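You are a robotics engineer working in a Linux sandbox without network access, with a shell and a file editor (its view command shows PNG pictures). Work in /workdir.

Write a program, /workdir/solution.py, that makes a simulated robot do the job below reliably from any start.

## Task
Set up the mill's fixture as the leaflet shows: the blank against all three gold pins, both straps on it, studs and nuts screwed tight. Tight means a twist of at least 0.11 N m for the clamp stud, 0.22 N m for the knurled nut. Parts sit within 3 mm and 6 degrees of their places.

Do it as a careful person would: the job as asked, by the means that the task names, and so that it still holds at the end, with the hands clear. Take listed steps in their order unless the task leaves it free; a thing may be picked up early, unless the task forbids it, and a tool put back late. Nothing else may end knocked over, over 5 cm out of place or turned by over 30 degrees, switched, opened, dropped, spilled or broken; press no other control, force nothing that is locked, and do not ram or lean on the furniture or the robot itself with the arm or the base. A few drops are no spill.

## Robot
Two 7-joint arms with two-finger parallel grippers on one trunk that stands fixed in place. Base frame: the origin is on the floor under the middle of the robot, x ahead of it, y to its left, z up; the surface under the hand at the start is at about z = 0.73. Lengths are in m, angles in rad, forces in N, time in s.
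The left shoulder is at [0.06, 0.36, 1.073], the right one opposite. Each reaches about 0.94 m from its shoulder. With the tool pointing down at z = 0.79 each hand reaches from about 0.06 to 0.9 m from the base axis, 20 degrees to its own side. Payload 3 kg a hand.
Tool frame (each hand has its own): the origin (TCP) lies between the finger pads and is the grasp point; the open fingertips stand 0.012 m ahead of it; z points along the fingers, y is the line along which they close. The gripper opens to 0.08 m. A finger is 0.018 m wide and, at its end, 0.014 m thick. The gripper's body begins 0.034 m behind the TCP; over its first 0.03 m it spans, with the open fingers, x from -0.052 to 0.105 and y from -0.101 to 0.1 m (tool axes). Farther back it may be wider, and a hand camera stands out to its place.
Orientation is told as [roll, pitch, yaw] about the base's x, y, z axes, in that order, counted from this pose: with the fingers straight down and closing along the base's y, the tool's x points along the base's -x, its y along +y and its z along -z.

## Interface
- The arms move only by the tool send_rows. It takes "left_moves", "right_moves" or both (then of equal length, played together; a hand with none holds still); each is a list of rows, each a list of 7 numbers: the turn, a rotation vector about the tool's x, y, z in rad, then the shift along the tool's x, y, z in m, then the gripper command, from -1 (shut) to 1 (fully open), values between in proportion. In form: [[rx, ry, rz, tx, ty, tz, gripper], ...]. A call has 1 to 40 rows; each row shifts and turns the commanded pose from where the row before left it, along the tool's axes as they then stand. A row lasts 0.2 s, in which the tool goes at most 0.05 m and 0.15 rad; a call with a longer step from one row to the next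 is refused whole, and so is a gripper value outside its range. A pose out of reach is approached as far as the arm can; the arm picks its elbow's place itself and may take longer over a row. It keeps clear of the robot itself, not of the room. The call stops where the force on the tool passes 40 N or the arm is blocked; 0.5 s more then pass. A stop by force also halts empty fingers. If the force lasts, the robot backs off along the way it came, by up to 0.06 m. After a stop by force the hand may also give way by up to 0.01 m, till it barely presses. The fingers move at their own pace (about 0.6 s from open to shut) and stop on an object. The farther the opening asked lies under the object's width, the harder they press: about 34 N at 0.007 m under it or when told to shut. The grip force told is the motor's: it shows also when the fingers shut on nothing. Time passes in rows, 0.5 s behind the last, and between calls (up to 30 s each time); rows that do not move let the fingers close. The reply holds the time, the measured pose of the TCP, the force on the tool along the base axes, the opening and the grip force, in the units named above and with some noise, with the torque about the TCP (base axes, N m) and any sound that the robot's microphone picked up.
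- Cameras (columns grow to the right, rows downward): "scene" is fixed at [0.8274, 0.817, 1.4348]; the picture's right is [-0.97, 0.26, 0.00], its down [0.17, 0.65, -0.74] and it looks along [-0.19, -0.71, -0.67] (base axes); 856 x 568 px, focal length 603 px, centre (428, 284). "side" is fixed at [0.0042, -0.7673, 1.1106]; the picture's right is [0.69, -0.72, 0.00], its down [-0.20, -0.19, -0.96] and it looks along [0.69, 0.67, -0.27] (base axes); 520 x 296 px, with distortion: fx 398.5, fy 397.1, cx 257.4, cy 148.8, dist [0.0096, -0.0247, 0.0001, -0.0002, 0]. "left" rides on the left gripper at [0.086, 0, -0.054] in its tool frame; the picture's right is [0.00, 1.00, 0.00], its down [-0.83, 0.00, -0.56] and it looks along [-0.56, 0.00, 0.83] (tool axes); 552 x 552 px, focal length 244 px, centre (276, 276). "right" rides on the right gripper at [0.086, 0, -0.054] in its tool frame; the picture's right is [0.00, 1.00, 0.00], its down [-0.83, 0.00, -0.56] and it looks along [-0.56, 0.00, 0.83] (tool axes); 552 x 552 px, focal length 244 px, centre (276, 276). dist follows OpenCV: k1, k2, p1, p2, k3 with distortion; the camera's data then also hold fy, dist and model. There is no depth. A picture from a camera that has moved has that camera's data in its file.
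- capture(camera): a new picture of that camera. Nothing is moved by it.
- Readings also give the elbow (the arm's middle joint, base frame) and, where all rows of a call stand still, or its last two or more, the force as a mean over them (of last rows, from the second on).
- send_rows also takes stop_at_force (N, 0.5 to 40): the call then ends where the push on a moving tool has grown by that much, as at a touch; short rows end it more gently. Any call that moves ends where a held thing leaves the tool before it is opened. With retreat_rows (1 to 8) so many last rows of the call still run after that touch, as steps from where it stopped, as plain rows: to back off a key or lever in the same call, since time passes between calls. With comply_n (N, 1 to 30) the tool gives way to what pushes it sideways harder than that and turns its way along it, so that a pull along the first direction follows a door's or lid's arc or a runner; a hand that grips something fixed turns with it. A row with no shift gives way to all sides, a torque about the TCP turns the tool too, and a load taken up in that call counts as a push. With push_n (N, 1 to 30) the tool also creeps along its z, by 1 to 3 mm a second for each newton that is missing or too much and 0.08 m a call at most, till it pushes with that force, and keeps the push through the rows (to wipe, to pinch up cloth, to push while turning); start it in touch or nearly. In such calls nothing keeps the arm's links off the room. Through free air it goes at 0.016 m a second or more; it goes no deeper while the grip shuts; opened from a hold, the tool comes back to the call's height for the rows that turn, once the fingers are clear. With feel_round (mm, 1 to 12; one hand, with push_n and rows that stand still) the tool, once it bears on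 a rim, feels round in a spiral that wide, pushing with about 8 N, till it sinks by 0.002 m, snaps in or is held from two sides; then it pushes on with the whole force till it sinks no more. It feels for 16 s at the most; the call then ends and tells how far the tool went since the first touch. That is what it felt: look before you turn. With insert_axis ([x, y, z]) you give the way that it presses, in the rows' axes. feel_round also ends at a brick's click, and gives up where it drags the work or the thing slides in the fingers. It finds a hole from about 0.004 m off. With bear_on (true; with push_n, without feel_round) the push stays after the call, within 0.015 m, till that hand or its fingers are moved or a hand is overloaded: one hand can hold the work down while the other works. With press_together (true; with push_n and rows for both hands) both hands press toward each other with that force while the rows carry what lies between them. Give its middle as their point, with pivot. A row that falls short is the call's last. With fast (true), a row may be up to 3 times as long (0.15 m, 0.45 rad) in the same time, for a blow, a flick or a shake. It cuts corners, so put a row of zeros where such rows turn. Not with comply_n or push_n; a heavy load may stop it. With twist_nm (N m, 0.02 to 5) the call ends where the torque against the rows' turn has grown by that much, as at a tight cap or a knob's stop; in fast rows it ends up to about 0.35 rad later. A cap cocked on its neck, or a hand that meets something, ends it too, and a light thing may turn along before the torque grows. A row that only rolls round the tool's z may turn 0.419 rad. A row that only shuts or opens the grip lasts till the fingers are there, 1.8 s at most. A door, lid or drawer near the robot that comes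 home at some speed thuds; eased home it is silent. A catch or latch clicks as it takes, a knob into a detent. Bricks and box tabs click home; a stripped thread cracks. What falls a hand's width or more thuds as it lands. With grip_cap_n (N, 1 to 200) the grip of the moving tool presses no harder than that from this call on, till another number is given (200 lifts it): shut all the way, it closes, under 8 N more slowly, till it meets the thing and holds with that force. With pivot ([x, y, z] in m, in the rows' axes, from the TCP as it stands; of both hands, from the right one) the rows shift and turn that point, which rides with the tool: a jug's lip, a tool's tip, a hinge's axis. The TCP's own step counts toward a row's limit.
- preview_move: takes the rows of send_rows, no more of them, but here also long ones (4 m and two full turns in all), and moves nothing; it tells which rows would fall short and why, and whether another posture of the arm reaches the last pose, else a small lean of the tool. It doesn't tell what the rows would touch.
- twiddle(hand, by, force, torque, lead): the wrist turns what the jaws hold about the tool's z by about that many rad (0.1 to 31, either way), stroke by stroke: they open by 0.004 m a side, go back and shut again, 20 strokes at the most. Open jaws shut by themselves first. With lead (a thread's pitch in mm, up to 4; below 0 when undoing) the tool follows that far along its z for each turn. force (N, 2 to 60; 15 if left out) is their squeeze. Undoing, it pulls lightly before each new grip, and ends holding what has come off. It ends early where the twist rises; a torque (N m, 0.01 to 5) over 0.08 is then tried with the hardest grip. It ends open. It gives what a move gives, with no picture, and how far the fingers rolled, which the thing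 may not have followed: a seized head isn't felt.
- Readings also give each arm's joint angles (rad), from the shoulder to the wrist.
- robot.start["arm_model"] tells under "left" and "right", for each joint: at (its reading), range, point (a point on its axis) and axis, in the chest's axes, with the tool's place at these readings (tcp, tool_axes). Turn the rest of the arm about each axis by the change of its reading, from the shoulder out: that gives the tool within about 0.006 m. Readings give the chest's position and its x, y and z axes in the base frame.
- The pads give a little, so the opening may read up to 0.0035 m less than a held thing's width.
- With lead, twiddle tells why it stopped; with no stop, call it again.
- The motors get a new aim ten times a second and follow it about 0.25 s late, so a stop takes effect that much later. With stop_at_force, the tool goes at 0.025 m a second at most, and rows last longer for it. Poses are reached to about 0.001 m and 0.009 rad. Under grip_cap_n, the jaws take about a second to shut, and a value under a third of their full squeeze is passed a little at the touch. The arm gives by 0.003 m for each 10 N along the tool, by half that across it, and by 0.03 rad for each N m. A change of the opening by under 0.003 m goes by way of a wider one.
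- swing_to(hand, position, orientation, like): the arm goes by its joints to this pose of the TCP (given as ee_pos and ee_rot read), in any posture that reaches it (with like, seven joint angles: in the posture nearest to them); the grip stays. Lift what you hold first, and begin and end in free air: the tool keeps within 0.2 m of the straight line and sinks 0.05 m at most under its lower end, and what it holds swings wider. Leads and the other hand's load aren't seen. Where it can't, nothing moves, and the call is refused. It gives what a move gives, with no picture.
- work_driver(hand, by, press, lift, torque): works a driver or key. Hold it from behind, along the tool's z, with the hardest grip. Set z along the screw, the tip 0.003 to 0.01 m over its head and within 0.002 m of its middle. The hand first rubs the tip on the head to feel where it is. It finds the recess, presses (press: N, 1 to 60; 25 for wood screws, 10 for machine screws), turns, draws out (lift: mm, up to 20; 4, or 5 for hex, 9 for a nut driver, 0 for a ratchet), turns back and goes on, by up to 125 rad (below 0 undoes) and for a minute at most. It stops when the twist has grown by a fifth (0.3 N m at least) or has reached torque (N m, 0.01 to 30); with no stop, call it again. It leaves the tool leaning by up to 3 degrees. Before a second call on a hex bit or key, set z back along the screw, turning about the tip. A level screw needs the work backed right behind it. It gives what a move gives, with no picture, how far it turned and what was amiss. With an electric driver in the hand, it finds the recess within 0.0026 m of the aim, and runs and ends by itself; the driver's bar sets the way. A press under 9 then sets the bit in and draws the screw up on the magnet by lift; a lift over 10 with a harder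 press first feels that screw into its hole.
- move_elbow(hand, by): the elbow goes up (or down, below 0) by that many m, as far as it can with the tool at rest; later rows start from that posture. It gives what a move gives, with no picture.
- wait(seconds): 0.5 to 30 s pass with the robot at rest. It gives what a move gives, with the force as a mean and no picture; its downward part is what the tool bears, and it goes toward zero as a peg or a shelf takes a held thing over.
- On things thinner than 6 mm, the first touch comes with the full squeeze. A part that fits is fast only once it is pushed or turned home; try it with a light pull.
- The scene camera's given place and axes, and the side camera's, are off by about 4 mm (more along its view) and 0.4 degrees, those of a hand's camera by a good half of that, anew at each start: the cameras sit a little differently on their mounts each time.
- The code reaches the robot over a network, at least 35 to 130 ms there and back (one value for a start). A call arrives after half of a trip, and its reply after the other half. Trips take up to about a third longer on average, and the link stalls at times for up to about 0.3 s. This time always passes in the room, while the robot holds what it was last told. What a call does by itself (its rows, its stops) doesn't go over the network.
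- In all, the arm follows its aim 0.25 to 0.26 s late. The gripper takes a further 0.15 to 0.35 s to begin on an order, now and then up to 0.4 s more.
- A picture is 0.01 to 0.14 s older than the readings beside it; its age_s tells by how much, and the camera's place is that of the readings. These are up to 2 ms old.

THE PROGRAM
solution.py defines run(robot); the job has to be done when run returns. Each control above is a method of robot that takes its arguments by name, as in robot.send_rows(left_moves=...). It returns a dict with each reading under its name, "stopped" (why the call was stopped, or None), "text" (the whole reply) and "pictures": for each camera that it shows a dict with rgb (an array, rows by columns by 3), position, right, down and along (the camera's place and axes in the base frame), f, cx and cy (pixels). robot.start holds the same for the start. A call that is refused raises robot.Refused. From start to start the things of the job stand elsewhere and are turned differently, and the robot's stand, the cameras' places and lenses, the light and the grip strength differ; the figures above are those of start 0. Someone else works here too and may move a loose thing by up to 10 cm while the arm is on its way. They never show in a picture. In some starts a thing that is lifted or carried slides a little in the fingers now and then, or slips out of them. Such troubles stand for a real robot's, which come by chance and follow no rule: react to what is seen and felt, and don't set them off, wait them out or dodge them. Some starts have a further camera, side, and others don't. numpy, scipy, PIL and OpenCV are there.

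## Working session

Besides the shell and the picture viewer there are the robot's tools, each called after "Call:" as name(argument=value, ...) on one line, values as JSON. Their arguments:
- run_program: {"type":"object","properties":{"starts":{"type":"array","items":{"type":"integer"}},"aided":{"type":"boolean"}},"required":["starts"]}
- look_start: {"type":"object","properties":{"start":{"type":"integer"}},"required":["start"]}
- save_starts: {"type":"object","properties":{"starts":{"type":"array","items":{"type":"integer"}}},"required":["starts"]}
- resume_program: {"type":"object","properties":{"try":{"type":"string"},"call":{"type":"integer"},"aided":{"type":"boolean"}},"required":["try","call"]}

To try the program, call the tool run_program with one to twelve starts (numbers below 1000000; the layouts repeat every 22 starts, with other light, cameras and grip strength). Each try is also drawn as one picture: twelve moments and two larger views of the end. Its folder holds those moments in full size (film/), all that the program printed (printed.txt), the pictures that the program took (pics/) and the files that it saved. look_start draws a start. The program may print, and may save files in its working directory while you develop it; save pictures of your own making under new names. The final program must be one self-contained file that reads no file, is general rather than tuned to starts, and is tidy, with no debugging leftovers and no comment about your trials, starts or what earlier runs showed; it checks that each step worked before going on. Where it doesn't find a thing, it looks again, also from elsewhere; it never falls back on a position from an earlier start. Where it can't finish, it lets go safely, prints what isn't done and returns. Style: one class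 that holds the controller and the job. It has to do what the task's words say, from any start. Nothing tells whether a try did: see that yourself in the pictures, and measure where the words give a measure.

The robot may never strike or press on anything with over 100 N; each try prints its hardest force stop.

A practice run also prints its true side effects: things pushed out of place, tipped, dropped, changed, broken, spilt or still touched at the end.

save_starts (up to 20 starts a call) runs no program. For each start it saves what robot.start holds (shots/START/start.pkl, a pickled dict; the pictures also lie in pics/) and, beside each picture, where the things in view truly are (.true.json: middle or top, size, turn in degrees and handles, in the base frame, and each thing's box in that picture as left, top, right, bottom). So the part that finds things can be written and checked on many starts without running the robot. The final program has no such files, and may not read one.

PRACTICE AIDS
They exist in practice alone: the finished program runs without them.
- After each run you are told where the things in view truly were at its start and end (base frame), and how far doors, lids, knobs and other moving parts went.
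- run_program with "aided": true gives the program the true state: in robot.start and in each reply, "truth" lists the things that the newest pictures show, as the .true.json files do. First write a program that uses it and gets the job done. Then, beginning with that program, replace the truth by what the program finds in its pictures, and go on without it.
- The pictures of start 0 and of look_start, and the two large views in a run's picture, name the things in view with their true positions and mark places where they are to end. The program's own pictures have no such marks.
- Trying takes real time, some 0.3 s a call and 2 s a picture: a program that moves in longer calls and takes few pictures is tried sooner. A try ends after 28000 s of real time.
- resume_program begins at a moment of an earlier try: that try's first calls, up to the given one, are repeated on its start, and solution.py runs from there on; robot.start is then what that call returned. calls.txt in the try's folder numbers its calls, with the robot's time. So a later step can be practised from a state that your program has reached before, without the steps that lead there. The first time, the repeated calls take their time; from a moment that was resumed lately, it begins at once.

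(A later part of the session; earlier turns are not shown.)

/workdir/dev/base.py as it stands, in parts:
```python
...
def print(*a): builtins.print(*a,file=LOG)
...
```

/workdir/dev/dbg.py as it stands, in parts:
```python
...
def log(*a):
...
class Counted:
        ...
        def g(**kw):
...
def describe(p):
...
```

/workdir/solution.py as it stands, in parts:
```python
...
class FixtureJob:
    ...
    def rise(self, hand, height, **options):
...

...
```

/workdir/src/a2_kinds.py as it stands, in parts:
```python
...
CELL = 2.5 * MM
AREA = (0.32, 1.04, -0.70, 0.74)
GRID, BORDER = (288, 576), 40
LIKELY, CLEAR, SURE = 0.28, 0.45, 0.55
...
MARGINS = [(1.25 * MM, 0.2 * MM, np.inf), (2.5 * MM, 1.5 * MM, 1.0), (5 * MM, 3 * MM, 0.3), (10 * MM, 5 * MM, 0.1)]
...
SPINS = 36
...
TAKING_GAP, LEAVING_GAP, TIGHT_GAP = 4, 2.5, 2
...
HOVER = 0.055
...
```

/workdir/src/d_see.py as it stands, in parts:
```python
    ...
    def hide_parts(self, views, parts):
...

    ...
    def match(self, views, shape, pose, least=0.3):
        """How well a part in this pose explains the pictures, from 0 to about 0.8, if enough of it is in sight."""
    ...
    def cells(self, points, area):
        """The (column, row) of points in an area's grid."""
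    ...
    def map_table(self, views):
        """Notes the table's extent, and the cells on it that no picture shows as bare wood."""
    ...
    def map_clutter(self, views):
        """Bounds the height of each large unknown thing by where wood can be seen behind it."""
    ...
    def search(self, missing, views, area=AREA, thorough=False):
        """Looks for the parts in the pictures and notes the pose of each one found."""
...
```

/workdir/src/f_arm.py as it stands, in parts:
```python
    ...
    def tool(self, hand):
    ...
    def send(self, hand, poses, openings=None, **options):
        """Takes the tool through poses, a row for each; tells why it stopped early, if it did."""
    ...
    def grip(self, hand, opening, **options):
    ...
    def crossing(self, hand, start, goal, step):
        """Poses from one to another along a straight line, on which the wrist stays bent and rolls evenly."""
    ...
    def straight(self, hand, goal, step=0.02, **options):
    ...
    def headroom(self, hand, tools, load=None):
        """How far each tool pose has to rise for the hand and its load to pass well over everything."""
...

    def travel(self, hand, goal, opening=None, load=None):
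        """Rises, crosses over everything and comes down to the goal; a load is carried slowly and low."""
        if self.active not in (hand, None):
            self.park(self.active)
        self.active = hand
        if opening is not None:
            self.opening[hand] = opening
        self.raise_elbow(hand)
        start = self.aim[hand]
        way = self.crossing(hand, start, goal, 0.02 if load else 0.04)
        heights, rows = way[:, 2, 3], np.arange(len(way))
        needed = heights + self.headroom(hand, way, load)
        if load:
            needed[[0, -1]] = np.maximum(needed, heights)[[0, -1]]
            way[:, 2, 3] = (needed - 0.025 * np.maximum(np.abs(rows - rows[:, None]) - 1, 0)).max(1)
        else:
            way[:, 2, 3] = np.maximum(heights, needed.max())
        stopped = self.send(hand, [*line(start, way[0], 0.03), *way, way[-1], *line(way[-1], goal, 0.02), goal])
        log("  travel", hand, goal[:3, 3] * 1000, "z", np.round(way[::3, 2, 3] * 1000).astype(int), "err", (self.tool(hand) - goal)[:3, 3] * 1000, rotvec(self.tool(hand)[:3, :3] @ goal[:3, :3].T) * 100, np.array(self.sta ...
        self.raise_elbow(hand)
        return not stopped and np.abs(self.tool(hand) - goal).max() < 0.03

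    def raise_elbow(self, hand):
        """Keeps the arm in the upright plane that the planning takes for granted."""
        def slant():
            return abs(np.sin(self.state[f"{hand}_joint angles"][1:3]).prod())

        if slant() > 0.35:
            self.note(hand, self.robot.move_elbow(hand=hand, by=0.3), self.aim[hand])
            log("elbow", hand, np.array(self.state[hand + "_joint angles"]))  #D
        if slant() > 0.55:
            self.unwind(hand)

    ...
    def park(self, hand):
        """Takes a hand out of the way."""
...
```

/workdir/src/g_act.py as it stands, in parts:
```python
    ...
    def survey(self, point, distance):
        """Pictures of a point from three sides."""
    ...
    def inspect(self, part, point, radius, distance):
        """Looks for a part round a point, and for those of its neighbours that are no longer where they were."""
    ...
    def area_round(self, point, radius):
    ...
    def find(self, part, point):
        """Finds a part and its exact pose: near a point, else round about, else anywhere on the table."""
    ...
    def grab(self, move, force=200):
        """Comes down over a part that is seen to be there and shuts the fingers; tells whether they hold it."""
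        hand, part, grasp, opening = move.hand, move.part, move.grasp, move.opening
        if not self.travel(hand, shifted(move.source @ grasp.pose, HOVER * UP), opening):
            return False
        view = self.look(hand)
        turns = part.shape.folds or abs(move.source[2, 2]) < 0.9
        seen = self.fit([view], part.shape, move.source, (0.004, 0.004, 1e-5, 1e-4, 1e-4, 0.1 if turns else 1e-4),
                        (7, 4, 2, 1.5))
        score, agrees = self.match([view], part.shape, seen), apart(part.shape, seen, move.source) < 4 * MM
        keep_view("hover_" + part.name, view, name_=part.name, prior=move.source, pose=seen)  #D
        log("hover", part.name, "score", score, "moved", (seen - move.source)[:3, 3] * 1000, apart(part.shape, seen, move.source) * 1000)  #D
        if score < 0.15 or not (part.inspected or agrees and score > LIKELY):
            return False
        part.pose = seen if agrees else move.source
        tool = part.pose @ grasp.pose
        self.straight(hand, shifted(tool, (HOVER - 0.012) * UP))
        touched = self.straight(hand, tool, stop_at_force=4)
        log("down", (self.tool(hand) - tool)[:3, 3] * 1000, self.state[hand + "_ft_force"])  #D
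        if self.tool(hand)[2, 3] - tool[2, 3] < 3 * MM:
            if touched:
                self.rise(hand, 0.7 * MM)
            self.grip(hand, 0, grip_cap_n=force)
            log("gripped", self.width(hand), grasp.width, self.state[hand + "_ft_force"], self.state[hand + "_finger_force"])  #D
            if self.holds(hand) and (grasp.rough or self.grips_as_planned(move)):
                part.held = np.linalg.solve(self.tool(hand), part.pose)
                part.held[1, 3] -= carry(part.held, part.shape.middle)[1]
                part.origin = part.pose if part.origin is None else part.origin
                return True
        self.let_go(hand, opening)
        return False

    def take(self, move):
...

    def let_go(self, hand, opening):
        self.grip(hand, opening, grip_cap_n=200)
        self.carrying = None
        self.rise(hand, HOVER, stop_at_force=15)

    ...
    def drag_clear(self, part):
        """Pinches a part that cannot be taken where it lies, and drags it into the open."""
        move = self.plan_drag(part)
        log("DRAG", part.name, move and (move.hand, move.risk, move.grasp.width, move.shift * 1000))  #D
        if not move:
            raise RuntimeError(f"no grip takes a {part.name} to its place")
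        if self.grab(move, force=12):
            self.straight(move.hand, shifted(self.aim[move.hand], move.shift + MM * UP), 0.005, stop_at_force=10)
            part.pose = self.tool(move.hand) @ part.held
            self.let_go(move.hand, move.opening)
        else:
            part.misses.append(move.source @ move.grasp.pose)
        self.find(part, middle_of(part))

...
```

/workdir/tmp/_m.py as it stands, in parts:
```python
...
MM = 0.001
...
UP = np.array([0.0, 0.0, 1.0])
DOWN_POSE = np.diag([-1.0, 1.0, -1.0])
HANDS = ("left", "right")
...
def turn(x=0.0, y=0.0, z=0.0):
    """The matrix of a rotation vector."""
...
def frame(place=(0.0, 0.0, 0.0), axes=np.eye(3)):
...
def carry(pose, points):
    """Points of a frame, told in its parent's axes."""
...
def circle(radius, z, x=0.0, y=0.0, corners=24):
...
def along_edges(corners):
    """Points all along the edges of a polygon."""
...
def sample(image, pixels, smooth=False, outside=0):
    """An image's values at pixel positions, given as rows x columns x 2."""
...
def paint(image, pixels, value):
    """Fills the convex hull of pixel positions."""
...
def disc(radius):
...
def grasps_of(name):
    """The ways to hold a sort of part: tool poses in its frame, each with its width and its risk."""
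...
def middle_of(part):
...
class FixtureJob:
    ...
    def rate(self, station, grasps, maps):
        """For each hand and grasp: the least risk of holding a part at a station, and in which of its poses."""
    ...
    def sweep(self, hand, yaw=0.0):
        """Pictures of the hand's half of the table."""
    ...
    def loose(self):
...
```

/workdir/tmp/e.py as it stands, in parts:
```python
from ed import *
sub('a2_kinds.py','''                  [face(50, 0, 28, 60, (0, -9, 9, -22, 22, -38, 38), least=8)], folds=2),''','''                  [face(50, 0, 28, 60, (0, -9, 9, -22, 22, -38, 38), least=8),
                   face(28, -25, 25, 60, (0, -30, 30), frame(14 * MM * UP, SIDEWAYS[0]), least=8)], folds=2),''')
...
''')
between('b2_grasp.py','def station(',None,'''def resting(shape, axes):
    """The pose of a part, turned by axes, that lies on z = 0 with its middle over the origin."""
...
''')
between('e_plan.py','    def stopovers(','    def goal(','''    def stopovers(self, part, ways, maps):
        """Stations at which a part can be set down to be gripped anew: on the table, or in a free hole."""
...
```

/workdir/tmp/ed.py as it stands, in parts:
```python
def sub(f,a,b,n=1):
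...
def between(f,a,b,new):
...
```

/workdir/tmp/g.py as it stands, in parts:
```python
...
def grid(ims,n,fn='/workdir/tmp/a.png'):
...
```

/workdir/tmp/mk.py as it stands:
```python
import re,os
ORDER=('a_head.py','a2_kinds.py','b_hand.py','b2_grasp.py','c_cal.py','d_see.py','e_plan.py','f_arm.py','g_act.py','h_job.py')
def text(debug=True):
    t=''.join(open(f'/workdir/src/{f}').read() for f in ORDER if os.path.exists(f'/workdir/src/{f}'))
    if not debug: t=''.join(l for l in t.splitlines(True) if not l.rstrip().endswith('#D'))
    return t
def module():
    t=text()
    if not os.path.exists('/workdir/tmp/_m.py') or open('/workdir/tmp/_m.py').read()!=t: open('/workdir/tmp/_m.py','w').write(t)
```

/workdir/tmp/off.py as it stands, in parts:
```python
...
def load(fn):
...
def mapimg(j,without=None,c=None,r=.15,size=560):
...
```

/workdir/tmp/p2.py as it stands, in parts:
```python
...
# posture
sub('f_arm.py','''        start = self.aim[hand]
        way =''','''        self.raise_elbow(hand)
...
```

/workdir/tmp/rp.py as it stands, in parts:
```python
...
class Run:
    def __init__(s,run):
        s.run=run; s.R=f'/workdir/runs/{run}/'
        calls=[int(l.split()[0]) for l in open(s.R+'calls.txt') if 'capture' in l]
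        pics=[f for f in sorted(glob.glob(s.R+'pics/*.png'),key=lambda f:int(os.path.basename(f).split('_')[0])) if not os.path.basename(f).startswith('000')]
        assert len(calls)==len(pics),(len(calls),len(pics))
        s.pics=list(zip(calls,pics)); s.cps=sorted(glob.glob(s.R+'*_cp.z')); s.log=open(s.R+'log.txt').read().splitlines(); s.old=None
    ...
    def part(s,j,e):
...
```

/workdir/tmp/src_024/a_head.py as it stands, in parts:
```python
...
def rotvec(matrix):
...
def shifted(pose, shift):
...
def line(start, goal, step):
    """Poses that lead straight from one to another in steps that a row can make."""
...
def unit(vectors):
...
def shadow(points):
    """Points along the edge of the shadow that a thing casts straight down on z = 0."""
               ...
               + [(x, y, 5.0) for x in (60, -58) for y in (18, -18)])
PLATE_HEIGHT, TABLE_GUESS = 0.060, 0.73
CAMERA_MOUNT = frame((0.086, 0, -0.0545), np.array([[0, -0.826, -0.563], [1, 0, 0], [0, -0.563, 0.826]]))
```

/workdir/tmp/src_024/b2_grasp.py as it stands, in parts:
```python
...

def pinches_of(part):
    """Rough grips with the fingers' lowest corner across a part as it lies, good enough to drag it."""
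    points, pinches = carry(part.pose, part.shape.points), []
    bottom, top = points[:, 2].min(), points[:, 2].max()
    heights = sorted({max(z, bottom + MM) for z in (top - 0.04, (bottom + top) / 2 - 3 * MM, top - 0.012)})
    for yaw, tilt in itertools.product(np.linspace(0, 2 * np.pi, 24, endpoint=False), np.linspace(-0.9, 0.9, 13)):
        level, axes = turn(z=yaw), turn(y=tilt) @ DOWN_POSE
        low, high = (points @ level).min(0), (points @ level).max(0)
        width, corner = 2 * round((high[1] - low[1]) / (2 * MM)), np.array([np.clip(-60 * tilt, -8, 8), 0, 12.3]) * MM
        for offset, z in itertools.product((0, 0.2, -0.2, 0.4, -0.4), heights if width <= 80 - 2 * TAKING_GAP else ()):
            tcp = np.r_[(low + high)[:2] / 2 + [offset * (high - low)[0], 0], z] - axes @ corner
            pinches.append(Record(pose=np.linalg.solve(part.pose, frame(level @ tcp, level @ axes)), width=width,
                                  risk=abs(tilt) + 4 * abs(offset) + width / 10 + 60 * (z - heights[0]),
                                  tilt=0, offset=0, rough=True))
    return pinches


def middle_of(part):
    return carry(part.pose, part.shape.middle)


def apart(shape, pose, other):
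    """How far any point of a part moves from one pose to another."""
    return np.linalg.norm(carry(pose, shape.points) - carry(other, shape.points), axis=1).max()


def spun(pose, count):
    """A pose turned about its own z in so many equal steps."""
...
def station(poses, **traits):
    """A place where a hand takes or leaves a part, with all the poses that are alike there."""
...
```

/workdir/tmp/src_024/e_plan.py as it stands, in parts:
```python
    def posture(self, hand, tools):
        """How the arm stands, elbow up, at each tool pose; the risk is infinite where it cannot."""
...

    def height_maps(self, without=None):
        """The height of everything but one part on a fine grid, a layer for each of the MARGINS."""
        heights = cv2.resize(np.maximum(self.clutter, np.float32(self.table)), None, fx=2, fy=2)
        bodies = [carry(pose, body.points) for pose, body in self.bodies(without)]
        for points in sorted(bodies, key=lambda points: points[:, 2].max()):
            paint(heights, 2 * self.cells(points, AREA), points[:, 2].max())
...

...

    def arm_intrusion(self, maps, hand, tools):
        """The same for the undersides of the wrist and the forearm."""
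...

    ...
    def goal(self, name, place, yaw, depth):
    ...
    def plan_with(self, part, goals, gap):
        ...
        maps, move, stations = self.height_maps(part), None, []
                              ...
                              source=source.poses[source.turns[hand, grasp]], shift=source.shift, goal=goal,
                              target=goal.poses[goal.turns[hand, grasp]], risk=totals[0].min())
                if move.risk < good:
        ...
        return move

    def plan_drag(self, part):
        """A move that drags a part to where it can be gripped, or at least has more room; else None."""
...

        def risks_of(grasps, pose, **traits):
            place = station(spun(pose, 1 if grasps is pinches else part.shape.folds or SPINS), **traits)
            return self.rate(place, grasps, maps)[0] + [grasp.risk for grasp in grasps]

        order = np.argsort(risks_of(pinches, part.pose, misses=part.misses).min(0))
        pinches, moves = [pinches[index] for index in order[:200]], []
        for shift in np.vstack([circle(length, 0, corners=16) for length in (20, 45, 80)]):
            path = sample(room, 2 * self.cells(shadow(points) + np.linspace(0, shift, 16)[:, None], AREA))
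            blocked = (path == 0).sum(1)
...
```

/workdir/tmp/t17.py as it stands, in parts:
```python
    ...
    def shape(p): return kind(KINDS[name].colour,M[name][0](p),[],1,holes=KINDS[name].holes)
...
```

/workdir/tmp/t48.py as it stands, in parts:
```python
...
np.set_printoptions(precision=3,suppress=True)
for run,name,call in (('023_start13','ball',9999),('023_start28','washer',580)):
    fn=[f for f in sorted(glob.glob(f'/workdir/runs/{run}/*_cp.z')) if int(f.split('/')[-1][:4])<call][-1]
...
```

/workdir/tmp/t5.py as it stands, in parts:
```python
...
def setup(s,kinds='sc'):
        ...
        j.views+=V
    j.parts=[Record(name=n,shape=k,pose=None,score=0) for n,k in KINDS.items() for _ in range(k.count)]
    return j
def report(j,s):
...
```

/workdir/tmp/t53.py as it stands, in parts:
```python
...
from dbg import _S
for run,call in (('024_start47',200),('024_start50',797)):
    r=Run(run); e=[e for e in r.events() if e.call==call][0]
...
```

```bash
cd /workdir; cat > /tmp/e1.py <<'EOF'
import sys; sys.path.insert(0,'/workdir/tmp')
from ed import *
between('g_act.py',"    def inspect(self, part, point, radius, distance):","    def area_round(",'''    def inspect(self, part, point, radius, distance):
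        """Looks for a part round a point, and for those of its neighbours that are no longer where they were."""
        views = self.survey(point, distance)
        strays = [(other, other.pose) for other in self.loose() if other is not part and other.pose is not None
                  and np.linalg.norm(middle_of(other) - point) < 0.1
                  and self.match(views, other.shape, other.pose) < LIKELY]
        for other, _ in strays:
            other.pose, other.inspected = None, False
        self.hide_parts(views, [other for other in self.parts if other is not part])
        for other, pose in strays:
            other.pose = pose
        self.search([part], views, self.area_round(point, radius), thorough=True)
        log("inspect", part.name, point * 1000, radius, "->", part.score, *describe(part), "strays", [o.name for o, _ in strays])  #D
        for other, pose in strays:
            self.search([other], views, self.area_round(point, 0.14), thorough=True)
            log("stray", other.name, other.score, *describe(other))  #D
            if other.score < CLEAR:
                other.pose = pose

''')
between('g_act.py',"    def find(self, part, point):","    # Taking and leaving",'''    def find(self, part, point):
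        """Finds a part and its exact pose: near a point, else round about, else anywhere on the table."""
        for attempt in range(4):
            if point is not None:
                self.inspect(part, point, 0.05, 0.17)
                if part.score > CLEAR - 0.03 * attempt and np.abs(middle_of(part) - point)[:2].max() < 0.04:
                    part.inspected = True
                    return
            if attempt == 0 and point is not None:
                self.inspect(part, point, 0.16, 0.28)
            elif attempt < 3:
                self.search_table(part, (0, 0.9, -0.9)[attempt])
            point = None if part.pose is None else middle_of(part)
        raise RuntimeError(f"a {part.name} cannot be found")

    def search_table(self, part, yaw):
        hands = sorted(HANDS, key=lambda hand: hand != self.active)
        views = [view for hand in hands for view in self.sweep(hand, yaw)]
        self.hide_parts(views, [other for other in self.parts if other is not part])
        self.search([part], views, thorough=True)

''')
EOF
python /tmp/e1.py; cd tmp; export OMP_NUM_THREADS=1 OPENBLAS_NUM_THREADS=1; cat > t54.py <<'EOF'
from rp import *
ims=[]
for run,call,name in (('024_start47',376,'post'),('024_start52',216,'button'),('023_start28',None,'washer'),('023_start13',None,'ball')):
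    R=f'/workdir/runs/{run}/'; j=load(sorted(glob.glob(R+'*_cp.z'))[-1])
    p=[q for q in j.loose() if q.name==name and q.inspected][-1]
    pts=carry(np.linalg.solve(j.fixture,p.pose),p.shape.points)*1000; print(run,name,pts.min(0),pts.max(0),j.fixture[:3,3]*1000)
    ims.append(mapimg(j,p,middle_of(p),.16,400)); pickle.dump((R,[q is p for q in j.parts].index(True)),open(f'case_{run}.pkl','wb'))
g.grid(ims,4)
EOF
python t54.py
```

```text
024_start47 post [-108.86  101.44  -60.  ] [-55.69 139.65 -40.41] [664.95  30.04 790.51]
024_start52 button [-47.69 135.92 -60.  ] [-29.99 162.1  -42.5 ] [714.75  80.52 790.53]
023_start28 washer [ -75.25 -166.3   -60.  ] [ -49.25 -140.31  -55.  ] [715.16  29.91 790.99]
023_start13 ball [113.73  98.42 -60.  ] [163.64 116.42 -42.09] [714.85  29.73 790.34]
```

View /workdir/tmp/a.png

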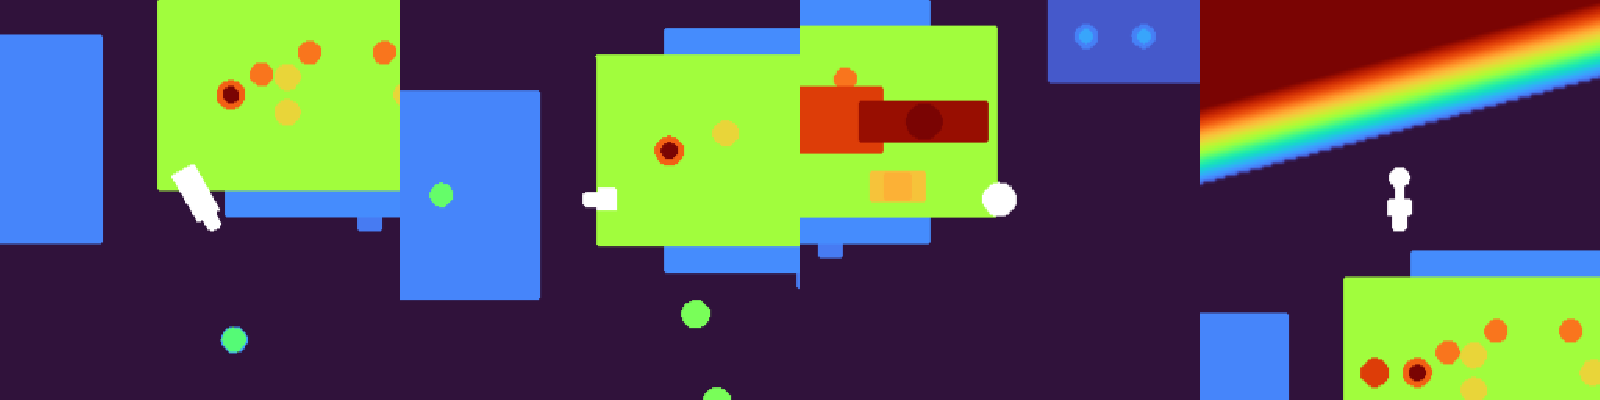

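```bash
cd /workdir; cat tmp/t44.py; cat > /tmp/e1.py <<'EOF'
import sys; sys.path.insert(0,'/workdir/tmp')
from ed import *
between('b2_grasp.py',"def pinches_of(part):","def middle_of(",'''def pinches_of(part):
    """Rough grips with the fingertips on any bit of a part as it lies, good enough to drag it."""
    rings = [ring for body in part.shape.pieces for ring in np.linspace(body.foot, body.top, 12)]
    skin = carry(part.pose, np.vstack([ring if len(ring) > 4 else along_edges(ring) for ring in rings]))
    bottom, top, pinches = skin[:, 2].min(), skin[:, 2].max(), []
    heights = sorted({max(z, bottom + MM) for z in (top - 0.04, (bottom + top) / 2 - 5 * MM, top - 0.012)})
    for yaw, tilt in itertools.product(np.linspace(0, 2 * np.pi, 24, endpoint=False), np.linspace(-0.9, 0.9, 11)):
        ahead, axes = turn(z=yaw)[:, 0], turn(z=yaw) @ turn(y=tilt) @ DOWN_POSE
        tip, reach = axes @ [0, 0, 12.3 * MM] - 9 * MM * abs(np.sin(tilt)) * UP, skin @ ahead
        for along, z in itertools.product(np.linspace(reach.min() - 3 * MM, reach.max() + 3 * MM, 9), heights):
            tcp = along * ahead + z * UP - tip
            near = (skin - tcp) @ axes / MM
            near = near[(np.abs(near[:, 0]) < 9) & (np.abs(near[:, 2] - 1.5) < 10.5)]
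            if len(near) < 10 or np.ptp(near, axis=0).min() < 3.5 or np.ptp(near[:, 1]) > 80 - 2 * TAKING_GAP:
                continue
            low, high = near[:, 1].min(), near[:, 1].max()
            sides = np.array([near[np.abs(near[:, 1] - y) < 1].mean(0)[::2] for y in (low, high)])
            askew, edgy = np.linalg.norm(sides[0] - sides[1]), np.abs(sides - (0, 1.5)).max()
            pose = frame(tcp + axes[:, 1] * (low + high) / 2 * MM, axes)
            pinches.append(Record(pose=np.linalg.solve(part.pose, pose), width=2 * round((high - low) / 2),
                                  risk=abs(tilt) + (high - low) / 15 + askew / 4 + 2 * (edgy / 9) ** 4
                                  + abs(along - reach.mean()) / 0.03 + 60 * (z - heights[0]),
                                  tilt=0, offset=0, rough=True))
    return pinches


''')
sub('e_plan.py','''        def risks_of(grasps, pose, **traits):
''','''        def risks_of(grasps, pose, maps=maps, **traits):
''')
sub('e_plan.py','''        order = np.argsort(risks_of(pinches, part.pose, misses=part.misses).min(0))
        pinches, moves = [pinches[index] for index in order[:200]], []
        for shift in np.vstack([circle(length, 0, corners=16) for length in (20, 45, 80)]):
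''','''        risks = risks_of(pinches, part.pose, self.height_maps(), misses=part.misses).min(0)
        pinches, moves = [pinches[index] for index in np.argsort(risks)[:200] if risks[index] < np.inf], []
        for shift in np.vstack([circle(length, 0, corners=16) for length in (20, 45, 80)]) if pinches else []:
''')
EOF
python /tmp/e1.py; cd tmp; export OMP_NUM_THREADS=1 OPENBLAS_NUM_THREADS=1; cat > t55.py <<'EOF'
from rp import *
for f in sorted(glob.glob('case_*.pkl')):
    R,i=pickle.load(open(f,'rb')); j=load(sorted(glob.glob(R+'*_cp.z'))[-1]); p=j.parts[i]; p.misses=[]; t=time.time()
    m=j.plan_drag(p)
    if m:
        T=p.pose@m.grasp.pose; print(f,p.name,m.hand,'risk %.1f/%.1f'%(m.risk,m.grasp.risk),'w',m.grasp.width,'tilt %.0f'%tilt(T),'tcp',(T[:3,3]-j.fixture[:3,3])*1000,'y',T[:3,1],'shift',m.shift*1000,'%.0fs'%(time.time()-t))
    else: print(f,None)
EOF
python t55.py
```

```text
from off import *
np.set_printoptions(precision=0,suppress=True)
rng=np.random.default_rng(int(sys.argv[1])); N=int(sys.argv[2])
CASES=[('ball',1),('pin',1),('button',1),('button',2),('post',1),('stud',1),('block',1),('washer',0),('nut',0),('nut',2),('strap',0)]
def stage(run,name):
    for fn in sorted(glob.glob(f'/workdir/runs/{run}/*_cp.z')):
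        j=load(fn)
        if j.due()==name: return j
def graspable(j,p):
    maps=j.height_maps(p)
    return np.isfinite(j.rate(station(spun(p.pose,p.shape.folds or SPINS),gap=2,shift=j.way_out(p,maps)),grasps_of(p.name),maps)[0]).any()
tot=np.zeros(4,int); fails=[]
for run in ('023_start22','023_start20','023_start23'):
  for name,ri in CASES:
    j=stage(run,name); p=[q for q in j.loose() if q.name==name][0]; sh=p.shape; maps=j.height_maps(p); res=[]
    while len(res)<N:
        xy=j.fixture[:2,3]+rng.uniform([-.2,-.4],[.17,.4])
        pose=frame(np.r_[xy,j.table],turn(z=rng.uniform(0,6.3)))@resting(sh,sh.rests[ri])
        if j.intrusion(maps,np.eye(4)[None],shadow(carry(pose,sh.points))+(j.table+.003)*UP)[0,0]>0: continue
        if not j.bench[tuple(np.round(j.cells(pose[:3,3],AREA)[::-1]).astype(int))]: continue
        p.pose=pose; k=0; p.misses=[]
        while not graspable(j,p):
            m=j.plan_drag(p) if k<5 else None
            if m is None: k=-1-k; break
            p.pose=shifted(p.pose,m.shift); k+=1
        res.append(k); tot[3 if k<0 else min(k,2)]+=1
        if k<0: fails.append((run,name,ri,pose,k))
print('direct, one drag, more, fail',tot)
for f in fails: print(f[0],f[1],f[2],(f[3][:2,3]-stage(f[0],'stud').fixture[:2,3])*1000,f[4])
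pickle.dump(fails,open('fails.pkl','wb'))
case_023_start13.pkl None
case_023_start28.pkl None
case_024_start47.pkl post right risk 4.1/3.6 w 10 tilt 0 tcp [-111.91  107.29  -40.81] y [-0.  1. -0.] shift [-45.   0.   0.] 1s
case_024_start52.pkl button left risk 4.9/1.9 w 8 tilt 10 tcp [-38.82 167.24 -44.59] y [-1.  0.  0.] shift [-80.   0.   0.] 1s
```

```bash
cd /workdir; sed -i 's/np.ptp(near, axis=0).min() < 3.5/np.ptp(near, axis=0).min() < 2.8/' src/b2_grasp.py; cd tmp; export OMP_NUM_THREADS=1 OPENBLAS_NUM_THREADS=1; python t55.py; cat > t56.py <<'EOF'
from rp import *
R,i=pickle.load(open('case_023_start28.pkl','rb')); j=load(sorted(glob.glob(R+'*_cp.z'))[-1]); p=j.parts[i]; p.misses=[]
P=pinches_of(p); print(len(P))
for maps in (j.height_maps(p),j.height_maps()):
    r=j.rate(station(spun(p.pose,1)),P,maps)[0].min(0)+[q.risk for q in P]; print(np.isfinite(r).sum())
    for k in np.argsort(r)[:5]:
        T=p.pose@P[k].pose; print('%.1f'%r[k],P[k].width,'%.0f'%tilt(T),(T[:3,3]-j.fixture[:3,3])*1000,T[:3,1])
EOF
python t56.py
```

```text
case_023_start13.pkl None
case_023_start28.pkl None
case_024_start47.pkl post right risk 4.1/3.6 w 10 tilt 0 tcp [-111.91  107.29  -40.81] y [-0.  1. -0.] shift [-45.   0.   0.] 1s
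case_024_start52.pkl button left risk 4.9/1.9 w 8 tilt 10 tcp [-38.82 167.24 -44.59] y [-1.  0.  0.] shift [-80.   0.   0.] 1s
1704
0
inf 18 52 [ -76.03 -153.32  -44.3 ] [ 0.  1. -0.]
inf 24 52 [ -72.16 -153.24  -44.3 ] [ 0.  1. -0.]
inf 24 52 [ -68.28 -153.19  -44.3 ] [ 0.  1. -0.]
inf 24 52 [ -64.41 -153.19  -44.3 ] [ 0.  1. -0.]
inf 24 52 [ -60.53 -153.15  -44.3 ] [ 0.  1. -0.]
0
inf 18 52 [ -76.03 -153.32  -44.3 ] [ 0.  1. -0.]
inf 24 52 [ -72.16 -153.24  -44.3 ] [ 0.  1. -0.]
inf 24 52 [ -68.28 -153.19  -44.3 ] [ 0.  1. -0.]
inf 24 52 [ -64.41 -153.19  -44.3 ] [ 0.  1. -0.]
inf 24 52 [ -60.53 -153.15  -44.3 ] [ 0.  1. -0.]
```

```bash
cd /workdir; cat > /tmp/e1.py <<'EOF'
import sys; sys.path.insert(0,'/workdir/tmp')
from ed import *
between('e_plan.py',"    def height_maps(self, without=None):","    def arm_intrusion(",'''    def height_maps(self, without=None, below=np.inf):
        """The height of everything but one part on a fine grid, a layer for each of the MARGINS."""
        heights = cv2.resize(np.maximum(self.clutter, np.float32(self.table)), None, fx=2, fy=2)
        bodies = [carry(pose, body.points) for pose, body in self.bodies(without)]
        for points in sorted(bodies, key=lambda points: points[:, 2].max()):
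            if points[:, 2].min() < below:
                paint(heights, 2 * self.cells(points, AREA), points[:, 2].max())
        return cv2.merge([cv2.dilate(heights, disc(2 * beside / CELL)) + above for beside, above, _ in MARGINS])

    def intrusion(self, maps, poses, points):
        """How deep points that ride on each pose reach into each layer of the height maps.

        A second map, stacked after the first, holds for the points that are low enough to go under the plate.
        """
        to_grid = np.array([[0, 2, 0, -2 * AREA[2]], [2, 0, 0, -2 * AREA[0]], [0, 0, CELL, 0]]) / CELL
        rows, points = (to_grid @ poses).astype(np.float32), np.c_[points, np.ones(len(points))].astype(np.float32)
        depths = np.empty((len(poses), len(MARGINS)))
        for first in range(0, len(poses), 200):
            column, row, z = rows[first:first + 200].transpose(1, 0, 2) @ points.T
            if len(maps) > 2 * GRID[0]:
                row[z < self.table + UNDERCUT] += 2 * GRID[0]
            layers = cv2.split(cv2.remap(maps, column, row, cv2.INTER_NEAREST, borderMode=cv2.BORDER_REPLICATE))
            depths[first:first + 200] = np.transpose([(layer - z).max(1) for layer in layers])
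        return depths

''')
sub('a_head.py' if 'PLATE_HEIGHT, TABLE_GUESS' in open('/workdir/src/a_head.py').read() else 'a2_kinds.py',"PLATE_HEIGHT, TABLE_GUESS = 0.060, 0.73","PLATE_HEIGHT, UNDERCUT, TABLE_GUESS = 0.060, 0.032, 0.73")
between('e_plan.py',"    def plan_drag(self, part):",None,'''    def plan_drag(self, part, under):
        """A move that drags a part to where it can be gripped, or at least has more room; else None.

        With under, the fingertips may reach under the plate: they then slide in along the way of the drag.
        """
        maps, points, pinches = self.height_maps(part), carry(part.pose, part.shape.points), pinches_of(part)
        floor = (np.abs(maps[..., 0] - points[:, 2].min()) < 5 * MM) & cv2.resize(self.bench, None, fx=2, fy=2)
        room = cv2.distanceTransform(floor, cv2.DIST_L2, 5).clip(0, 40) * CELL / 2
        whole = np.vstack([self.height_maps(below=z) for z in (np.inf, self.table + UNDERCUT)[:1 + under]])

        def risks_of(grasps, heights, offset=0, **traits):
            poses = spun(shifted(part.pose, offset), 1 if grasps is pinches else part.shape.folds or SPINS)
            return self.rate(station(poses, **traits), grasps, heights)[0] + [grasp.risk for grasp in grasps]

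        risks = risks_of(pinches, whole, misses=part.misses).min(0)
        pinches, moves = [pinches[index] for index in np.argsort(risks)[:200] if risks[index] < np.inf], []
        for shift in np.vstack([circle(length, 0, corners=16) for length in (20, 45, 80)]) if pinches else []:
            path = sample(room, 2 * self.cells(shadow(points) + np.linspace(0, shift, 16)[:, None], AREA))
            blocked = (path == 0).sum(1)
            if blocked[-1] or blocked.max() > blocked[0] * (1 + under):
                continue
            risks = risks_of(pinches, whole if under else maps, shift=shift, misses=part.misses)
            risks[risks_of(pinches, maps, shift) == np.inf] = np.inf
            if risks.min() < np.inf:
                hand, pinch = np.unravel_index(risks.argmin(), risks.shape)
                reach = min(np.linalg.norm(points[0] + shift - shoulder) for shoulder in self.shoulder.values())
                onward = min(risks_of(grasps_of(part.name), maps, shift).min(), 8)
                moves.append(Record(part=part, hand=HANDS[hand], grasp=pinches[pinch], source=part.pose, shift=shift,
                                    opening=pinches[pinch].width + 2 * TAKING_GAP, entry=shift * under,
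                                    risk=risks.min() + onward - 60 * path[-1].min() + 20 * max(reach - 0.72, 0)))
        return min(moves, key=lambda move: move.risk, default=None)
''')
sub('e_plan.py',"target=goal.poses[goal.turns[hand, grasp]], risk=totals[0].min())","target=goal.poses[goal.turns[hand, grasp]], risk=totals[0].min(), entry=np.zeros(3))")
sub('g_act.py',"shifted(move.source @ grasp.pose, HOVER * UP), opening)","shifted(move.source @ grasp.pose, move.entry + HOVER * UP), opening)")
sub('g_act.py','''        self.straight(hand, shifted(tool, (HOVER - 0.012) * UP))
        touched = self.straight(hand, tool, stop_at_force=4)
''','''        entry = shifted(tool, move.entry) if move.entry.any() else None
        self.straight(hand, shifted(tool, move.entry + (HOVER - 0.012) * UP))
        touched = self.straight(hand, shifted(tool, move.entry), stop_at_force=4)
        if entry is not None and not touched:
            self.straight(hand, tool, stop_at_force=4)
''')
sub('g_act.py',"        if self.tool(hand)[2, 3] - tool[2, 3] < 3 * MM:\n","        if np.linalg.norm((self.tool(hand) - tool)[:3, 3] * [0.6, 0.6, 1]) < 3.5 * MM:\n")
sub('g_act.py','''                return True
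        self.let_go(hand, opening)
        return False
''','''                return True
        self.let_go(hand, opening, None if touched else entry)
        return False
''')
sub('g_act.py','''    def let_go(self, hand, opening):
        self.grip(hand, opening, grip_cap_n=200)
        self.carrying = None
''','''    def let_go(self, hand, opening, via=None):
        self.grip(hand, opening, grip_cap_n=200)
        self.carrying = None
        if via is not None:
            self.straight(hand, via, stop_at_force=15)
''')
sub('g_act.py',"        move = self.plan_drag(part)\n","        move = self.plan_drag(part, False) or self.plan_drag(part, True)\n")
sub('g_act.py','''            self.straight(move.hand, shifted(self.aim[move.hand], move.shift + MM * UP), 0.005, stop_at_force=10)
            part.pose = self.tool(move.hand) @ part.held
            self.let_go(move.hand, move.opening)
''','''            end = shifted(self.aim[move.hand], move.shift + MM * UP)
            stopped = self.straight(move.hand, end, 0.005, stop_at_force=10)
            part.pose = self.tool(move.hand) @ part.held
            self.let_go(move.hand, move.opening, end if stopped and move.entry.any() else None)
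''')
sub('g_act.py',"move.grasp.width, move.shift * 1000))  #D","move.grasp.width, move.shift * 1000, move.entry.any()))  #D")
between('f_arm.py',"    def travel(self, hand, goal, opening=None, load=None):","    def raise_elbow(",'''    def low_way(self, hand, way, load):
        """Lifts a way over everything, and bows it sideways where that lets a load stay lower."""
        rows, choices = np.arange(len(way)), []
        across = np.cross((way[-1] - way[0])[:3, 3], UP)
        for bow in (0, 0.03, -0.03, 0.06, -0.06) if np.linalg.norm(across) > 0.15 else [0]:
            poses = way.copy()
            poses[:, :3, 3] += bow * unit(across) * np.sin(np.linspace(0, np.pi, len(way)))[:, None]
            needed = poses[:, 2, 3] + self.headroom(hand, poses, load)
            needed[[0, -1]] = np.maximum(needed, poses[:, 2, 3])[[0, -1]]
            poses[:, 2, 3] = (needed - 0.025 * np.maximum(np.abs(rows - rows[:, None]) - 1, 0)).max(1)
            strain = min(self.posture(hand, poses).risk.max(), 5)
            choices.append((poses[:, 2, 3].mean() + 0.1 * abs(bow) + 0.02 * strain, poses))
        return min(choices, key=lambda choice: choice[0])[1]

    def travel(self, hand, goal, opening=None, load=None):
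        """Rises, crosses over everything and comes down to the goal; a load is carried slowly and low."""
        if self.active not in (hand, None):
            self.park(self.active)
        self.active = hand
        if opening is not None:
            self.opening[hand] = opening
        self.raise_elbow(hand)
        start = self.aim[hand]
        way = self.crossing(hand, start, goal, 0.02 if load else 0.04)
        if load:
            way = self.low_way(hand, way, load)
        else:
            way[:, 2, 3] = np.maximum(way[:, 2, 3], (way[:, 2, 3] + self.headroom(hand, way)).max())
        stopped = self.send(hand, [*line(start, way[0], 0.03), *way, way[-1], *line(way[-1], goal, 0.02), goal])
        log("  travel", hand, goal[:3, 3] * 1000, "z", np.round(way[::3, 2, 3] * 1000).astype(int), "err", (self.tool(hand) - goal)[:3, 3] * 1000, rotvec(self.tool(hand)[:3, :3] @ goal[:3, :3].T) * 100, np.array(self.state[hand + "_joint angles"]))  #D
        self.raise_elbow(hand)
        return not stopped and np.abs(self.tool(hand) - goal).max() < 0.03

''')
EOF
python /tmp/e1.py; cd tmp; export OMP_NUM_THREADS=1 OPENBLAS_NUM_THREADS=1; sed -i 's/m=j.plan_drag(p)$/m=j.plan_drag(p,False) or j.plan_drag(p,True)/; s/m.shift\*1000,/m.shift*1000,m.entry.any(),/' t55.py; python t55.py; sed -i 's/m=j.plan_drag(p) if k<5/m=(j.plan_drag(p,False) or j.plan_drag(p,True)) if k<5/' t44.py; time python t44.py 1 12
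```

```text
case_023_start13.pkl None
case_023_start28.pkl washer left risk 5.0/4.6 w 24 tilt 41 tcp [ -62.78 -153.45  -43.82] y [ 0.71 -0.71  0.  ] shift [-56.57 -56.57   0.  ] True 1s
case_024_start47.pkl post right risk 4.1/3.6 w 10 tilt 0 tcp [-111.91  107.29  -40.81] y [-0.  1. -0.] shift [-45.   0.   0.] False 1s
case_024_start52.pkl button left risk 4.9/1.9 w 8 tilt 10 tcp [-38.82 167.24 -44.59] y [-1.  0.  0.] shift [-80.   0.   0.] False 1s
direct, one drag, more, fail [300  60  12  24]
023_start22 pin 1 [150. -50.] -1
023_start22 pin 1 [112. 126.] -1
023_start22 button 1 [161. -91.] -1
023_start22 button 1 [ 115. -287.] -1
023_start22 button 2 [124. -65.] -1
023_start22 button 2 [158. -34.] -1
023_start22 post 1 [147. -13.] -1
023_start22 post 1 [ -99. -110.] -1
023_start22 post 1 [ 174. -101.] -1
023_start22 stud 1 [ 134. -106.] -1
023_start22 washer 0 [145. -43.] -1
023_start22 nut 2 [152. -11.] -1
023_start20 pin 1 [ 111. -169.] -1
023_start20 button 1 [ 164. -172.] -1
023_start20 post 1 [154. -55.] -1
023_start20 washer 0 [121. -76.] -1
023_start20 washer 0 [ 128. -147.] -1
023_start20 washer 0 [112.  84.] -1
023_start20 washer 0 [112.  20.] -1
023_start20 nut 2 [164. -68.] -1
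023_start20 strap 0 [148. -32.] -1
023_start23 ball 1 [   6. -224.] -6
023_start23 ball 1 [ -39. -158.] -1
023_start23 washer 0 [131.  19.] -1
real	2m19.443s
user	2m22.327s
sys	0m3.487s
```

```bash
cd /workdir; cat > /tmp/e1.py <<'EOF'
import sys; sys.path.insert(0,'/workdir/tmp')
from ed import *
between('g_act.py',"        entry = shifted(tool, move.entry) if move.entry.any() else None","            self.grip(hand, 0, grip_cap_n=force)",'''        entry, via = shifted(tool, move.entry), None
        self.straight(hand, shifted(entry, (HOVER - 0.012) * UP))
        if self.straight(hand, entry, stop_at_force=4):
            self.rise(hand, 0.7 * MM)
        log("down", (self.tool(hand) - entry)[:3, 3] * 1000, self.state[hand + "_ft_force"])  #D
        if self.tool(hand)[2, 3] - tool[2, 3] < 3.5 * MM:
            if move.entry.any():
                via = self.aim[hand]
                self.straight(hand, shifted(via, -move.entry), stop_at_force=4)
''')
sub('g_act.py',"None if touched else entry)","via)")
EOF
python /tmp/e1.py; sed -n '/    def grab/,/    def take/p' src/g_act.py | grep -v '#D'; python tmp/build.py; echo "0.3 2" > dev/stress.txt; cd tmp;  export OMP_NUM_THREADS=1 OPENBLAS_NUM_THREADS=1; cat t11.py | head -30; python -m pyflakes ../solution.py 2>&1 | grep -v "may be undefined" | head
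```

```text
    def grab(self, move, force=200):
        """Comes down over a part that is seen to be there and shuts the fingers; tells whether they hold it."""
        hand, part, grasp, opening = move.hand, move.part, move.grasp, move.opening
        if not self.travel(hand, shifted(move.source @ grasp.pose, move.entry + HOVER * UP), opening):
            return False
        view = self.look(hand)
        turns = part.shape.folds or abs(move.source[2, 2]) < 0.9
        seen = self.fit([view], part.shape, move.source, (0.004, 0.004, 1e-5, 1e-4, 1e-4, 0.1 if turns else 1e-4),
                        (7, 4, 2, 1.5))
        score, agrees = self.match([view], part.shape, seen), apart(part.shape, seen, move.source) < 4 * MM
        if score < 0.15 or not (part.inspected or agrees and score > LIKELY):
            return False
        part.pose = seen if agrees else move.source
        tool = part.pose @ grasp.pose
        entry, via = shifted(tool, move.entry), None
        self.straight(hand, shifted(entry, (HOVER - 0.012) * UP))
        if self.straight(hand, entry, stop_at_force=4):
            self.rise(hand, 0.7 * MM)
        if self.tool(hand)[2, 3] - tool[2, 3] < 3.5 * MM:
            if move.entry.any():
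                via = self.aim[hand]
                self.straight(hand, shifted(via, -move.entry), stop_at_force=4)
            self.grip(hand, 0, grip_cap_n=force)
            if self.holds(hand) and (grasp.rough or self.grips_as_planned(move)):
                part.held = np.linalg.solve(self.tool(hand), part.pose)
                part.held[1, 3] -= carry(part.held, part.shape.middle)[1]
                part.origin = part.pose if part.origin is None else part.origin
                return True
        self.let_go(hand, opening, via)
        return False

    def take(self, move):
1802 lines
from t5 import *
np.set_printoptions(precision=0)
def light(s):
    j=FixtureJob.__new__(FixtureJob); j.shoulder={h:np.array([.06,.36*SIDE[h],1.073]) for h in HANDS}
    j.mount,j.plate=cal[s]
    j.fixture=frame((j.plate['left'][:3,3]+j.plate['right'][:3,3])/2,j.plate['left'][:3,:3]); j.table=j.fixture[2,3]-PLATE_HEIGHT
    j.bench,j.covered,j.clutter=pickle.load(open(f'maps{s}.pkl','rb'))
    j.parts=[Record(name=n,shape=KINDS[n],pose=p,score=sc,moves=0,done=False,goal=None,misses=[]) for n,p,sc in pickle.load(open(f'found{s}.pkl','rb'))]
    return j
def tilt(T): return np.degrees(np.arccos(-T[2,2]))
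if __name__=='__main__':
 for s in map(int,sys.argv[1:]):
    j=light(s); t=time.time(); out=[]
    for name,steps in itertools.groupby(STEPS,lambda s:s[0]):
        goals=[j.goal(*st) for st in steps]
        while goals:
            parts=[p for p in j.parts if p.name==name and not p.done]
            plans=[j.plan(p,goals) for p in parts]
            if not any(plans) and parts[0].moves<4 and (d:=j.plan_drag(parts[0])):
                parts[0].pose=shifted(parts[0].pose,d.shift); parts[0].moves+=1; out.append(f'{name}>DRAG:{d.hand[0]} {d.risk:.1f} w{d.grasp.width} t{tilt(d.source@d.grasp.pose):.0f} {d.shift[:2]*1000};'); continue
            if not any(plans) or min(p.moves for p in parts)>6: out.append(f'\n   !!!FAIL {name}\n'); break
            pl=max((p for p in plans if p),key=lambda p:p.risk)
            pl.part.pose=pl.target; pl.part.moves+=1
            if pl.goal.final: pl.part.done=True; goals=[g for g in goals if g.poses is not pl.goal.poses]
            if pl.risk>1.6 or not pl.goal.final or pl.part.moves>1 and name!='nut':
                out.append(f"{name}{'' if pl.goal.final else '>RELAY'}:{pl.hand[0]} {pl.risk:.1f}/{pl.grasp.risk:.1f} w{pl.grasp.width} t{tilt(pl.source@pl.grasp.pose):.0f}/{tilt(pl.target@pl.grasp.pose):.0f}"+(f" sh{np.linalg.norm(pl.shift)*1000:.0f}" if pl.shift.any() else '')+' drop'*(pl.goal.drop==5*MM)+' hole'*(pl.goal.depth>0 and not pl.goal.final)+' tight'*(pl.opening-pl.grasp.width<5)+';')
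    print(s,'%.0fs'%(time.time()-t),*out,flush=True)
python3.13: No module named pyflakes
```

```bash
cd /workdir/tmp; export OMP_NUM_THREADS=1 OPENBLAS_NUM_THREADS=1; sed -i 's/pose=None,score=0) for n,k/pose=None,score=0,origin=None) for n,k/' t5.py; sed -i 's/j.plan_drag(parts\[0\]))/j.plan_drag(parts[0],False) or j.plan_drag(parts[0],True))/' t11.py; cat > t57.py <<'EOF'
from t5 import *
for s in range(22):
    j=setup(s); t1=time.time(); j.map_table(j.views); j.search(j.parts,j.views); j.map_clutter(j.views)
    old=pickle.load(open(f'found{s}.pkl','rb'))
    w=min((p for p in j.parts if p.shape.faces),key=lambda p:p.score)
    print(s,'%.0fs'%(time.time()-t1),'weakest',w.name,'%.2f'%w.score,*report(j,s),flush=True)
    pickle.dump([(p.name,p.pose,p.score) for p in j.parts],open(f'found{s}.pkl','wb'))
EOF
time python t57.py 2>&1 | cut -c1-220
```

```text
0 15s weakest stud 0.53
1 17s weakest ball 0.45
2 22s weakest ball 0.41
3 14s weakest stud 0.60
4 17s weakest ball 0.42
5 21s weakest ball 0.47 block e[ 1.3 -0.2 -0.7] tilt 0/4 dyaw 1 s0.68
6 13s weakest washer 0.48
7 20s weakest stud 0.54
8 10s weakest block 0.50
9 12s weakest stud 0.59
10 13s weakest stud 0.55
11 14s weakest stud 0.59
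12 13s weakest washer 0.56
13 15s weakest stud 0.55
14 16s weakest ball 0.53 block e[ 0.2 -1.4 -0.1] tilt 0/4 dyaw 1 s0.66
15 12s weakest stud 0.57
16 13s weakest ball 0.57
17 14s weakest ball 0.55
18 18s weakest ball 0.51
19 16s weakest block 0.57
20 11s weakest stud 0.60
21 17s weakest ball 0.53
real	5m47.954s
user	5m47.274s
sys	0m0.344s
```

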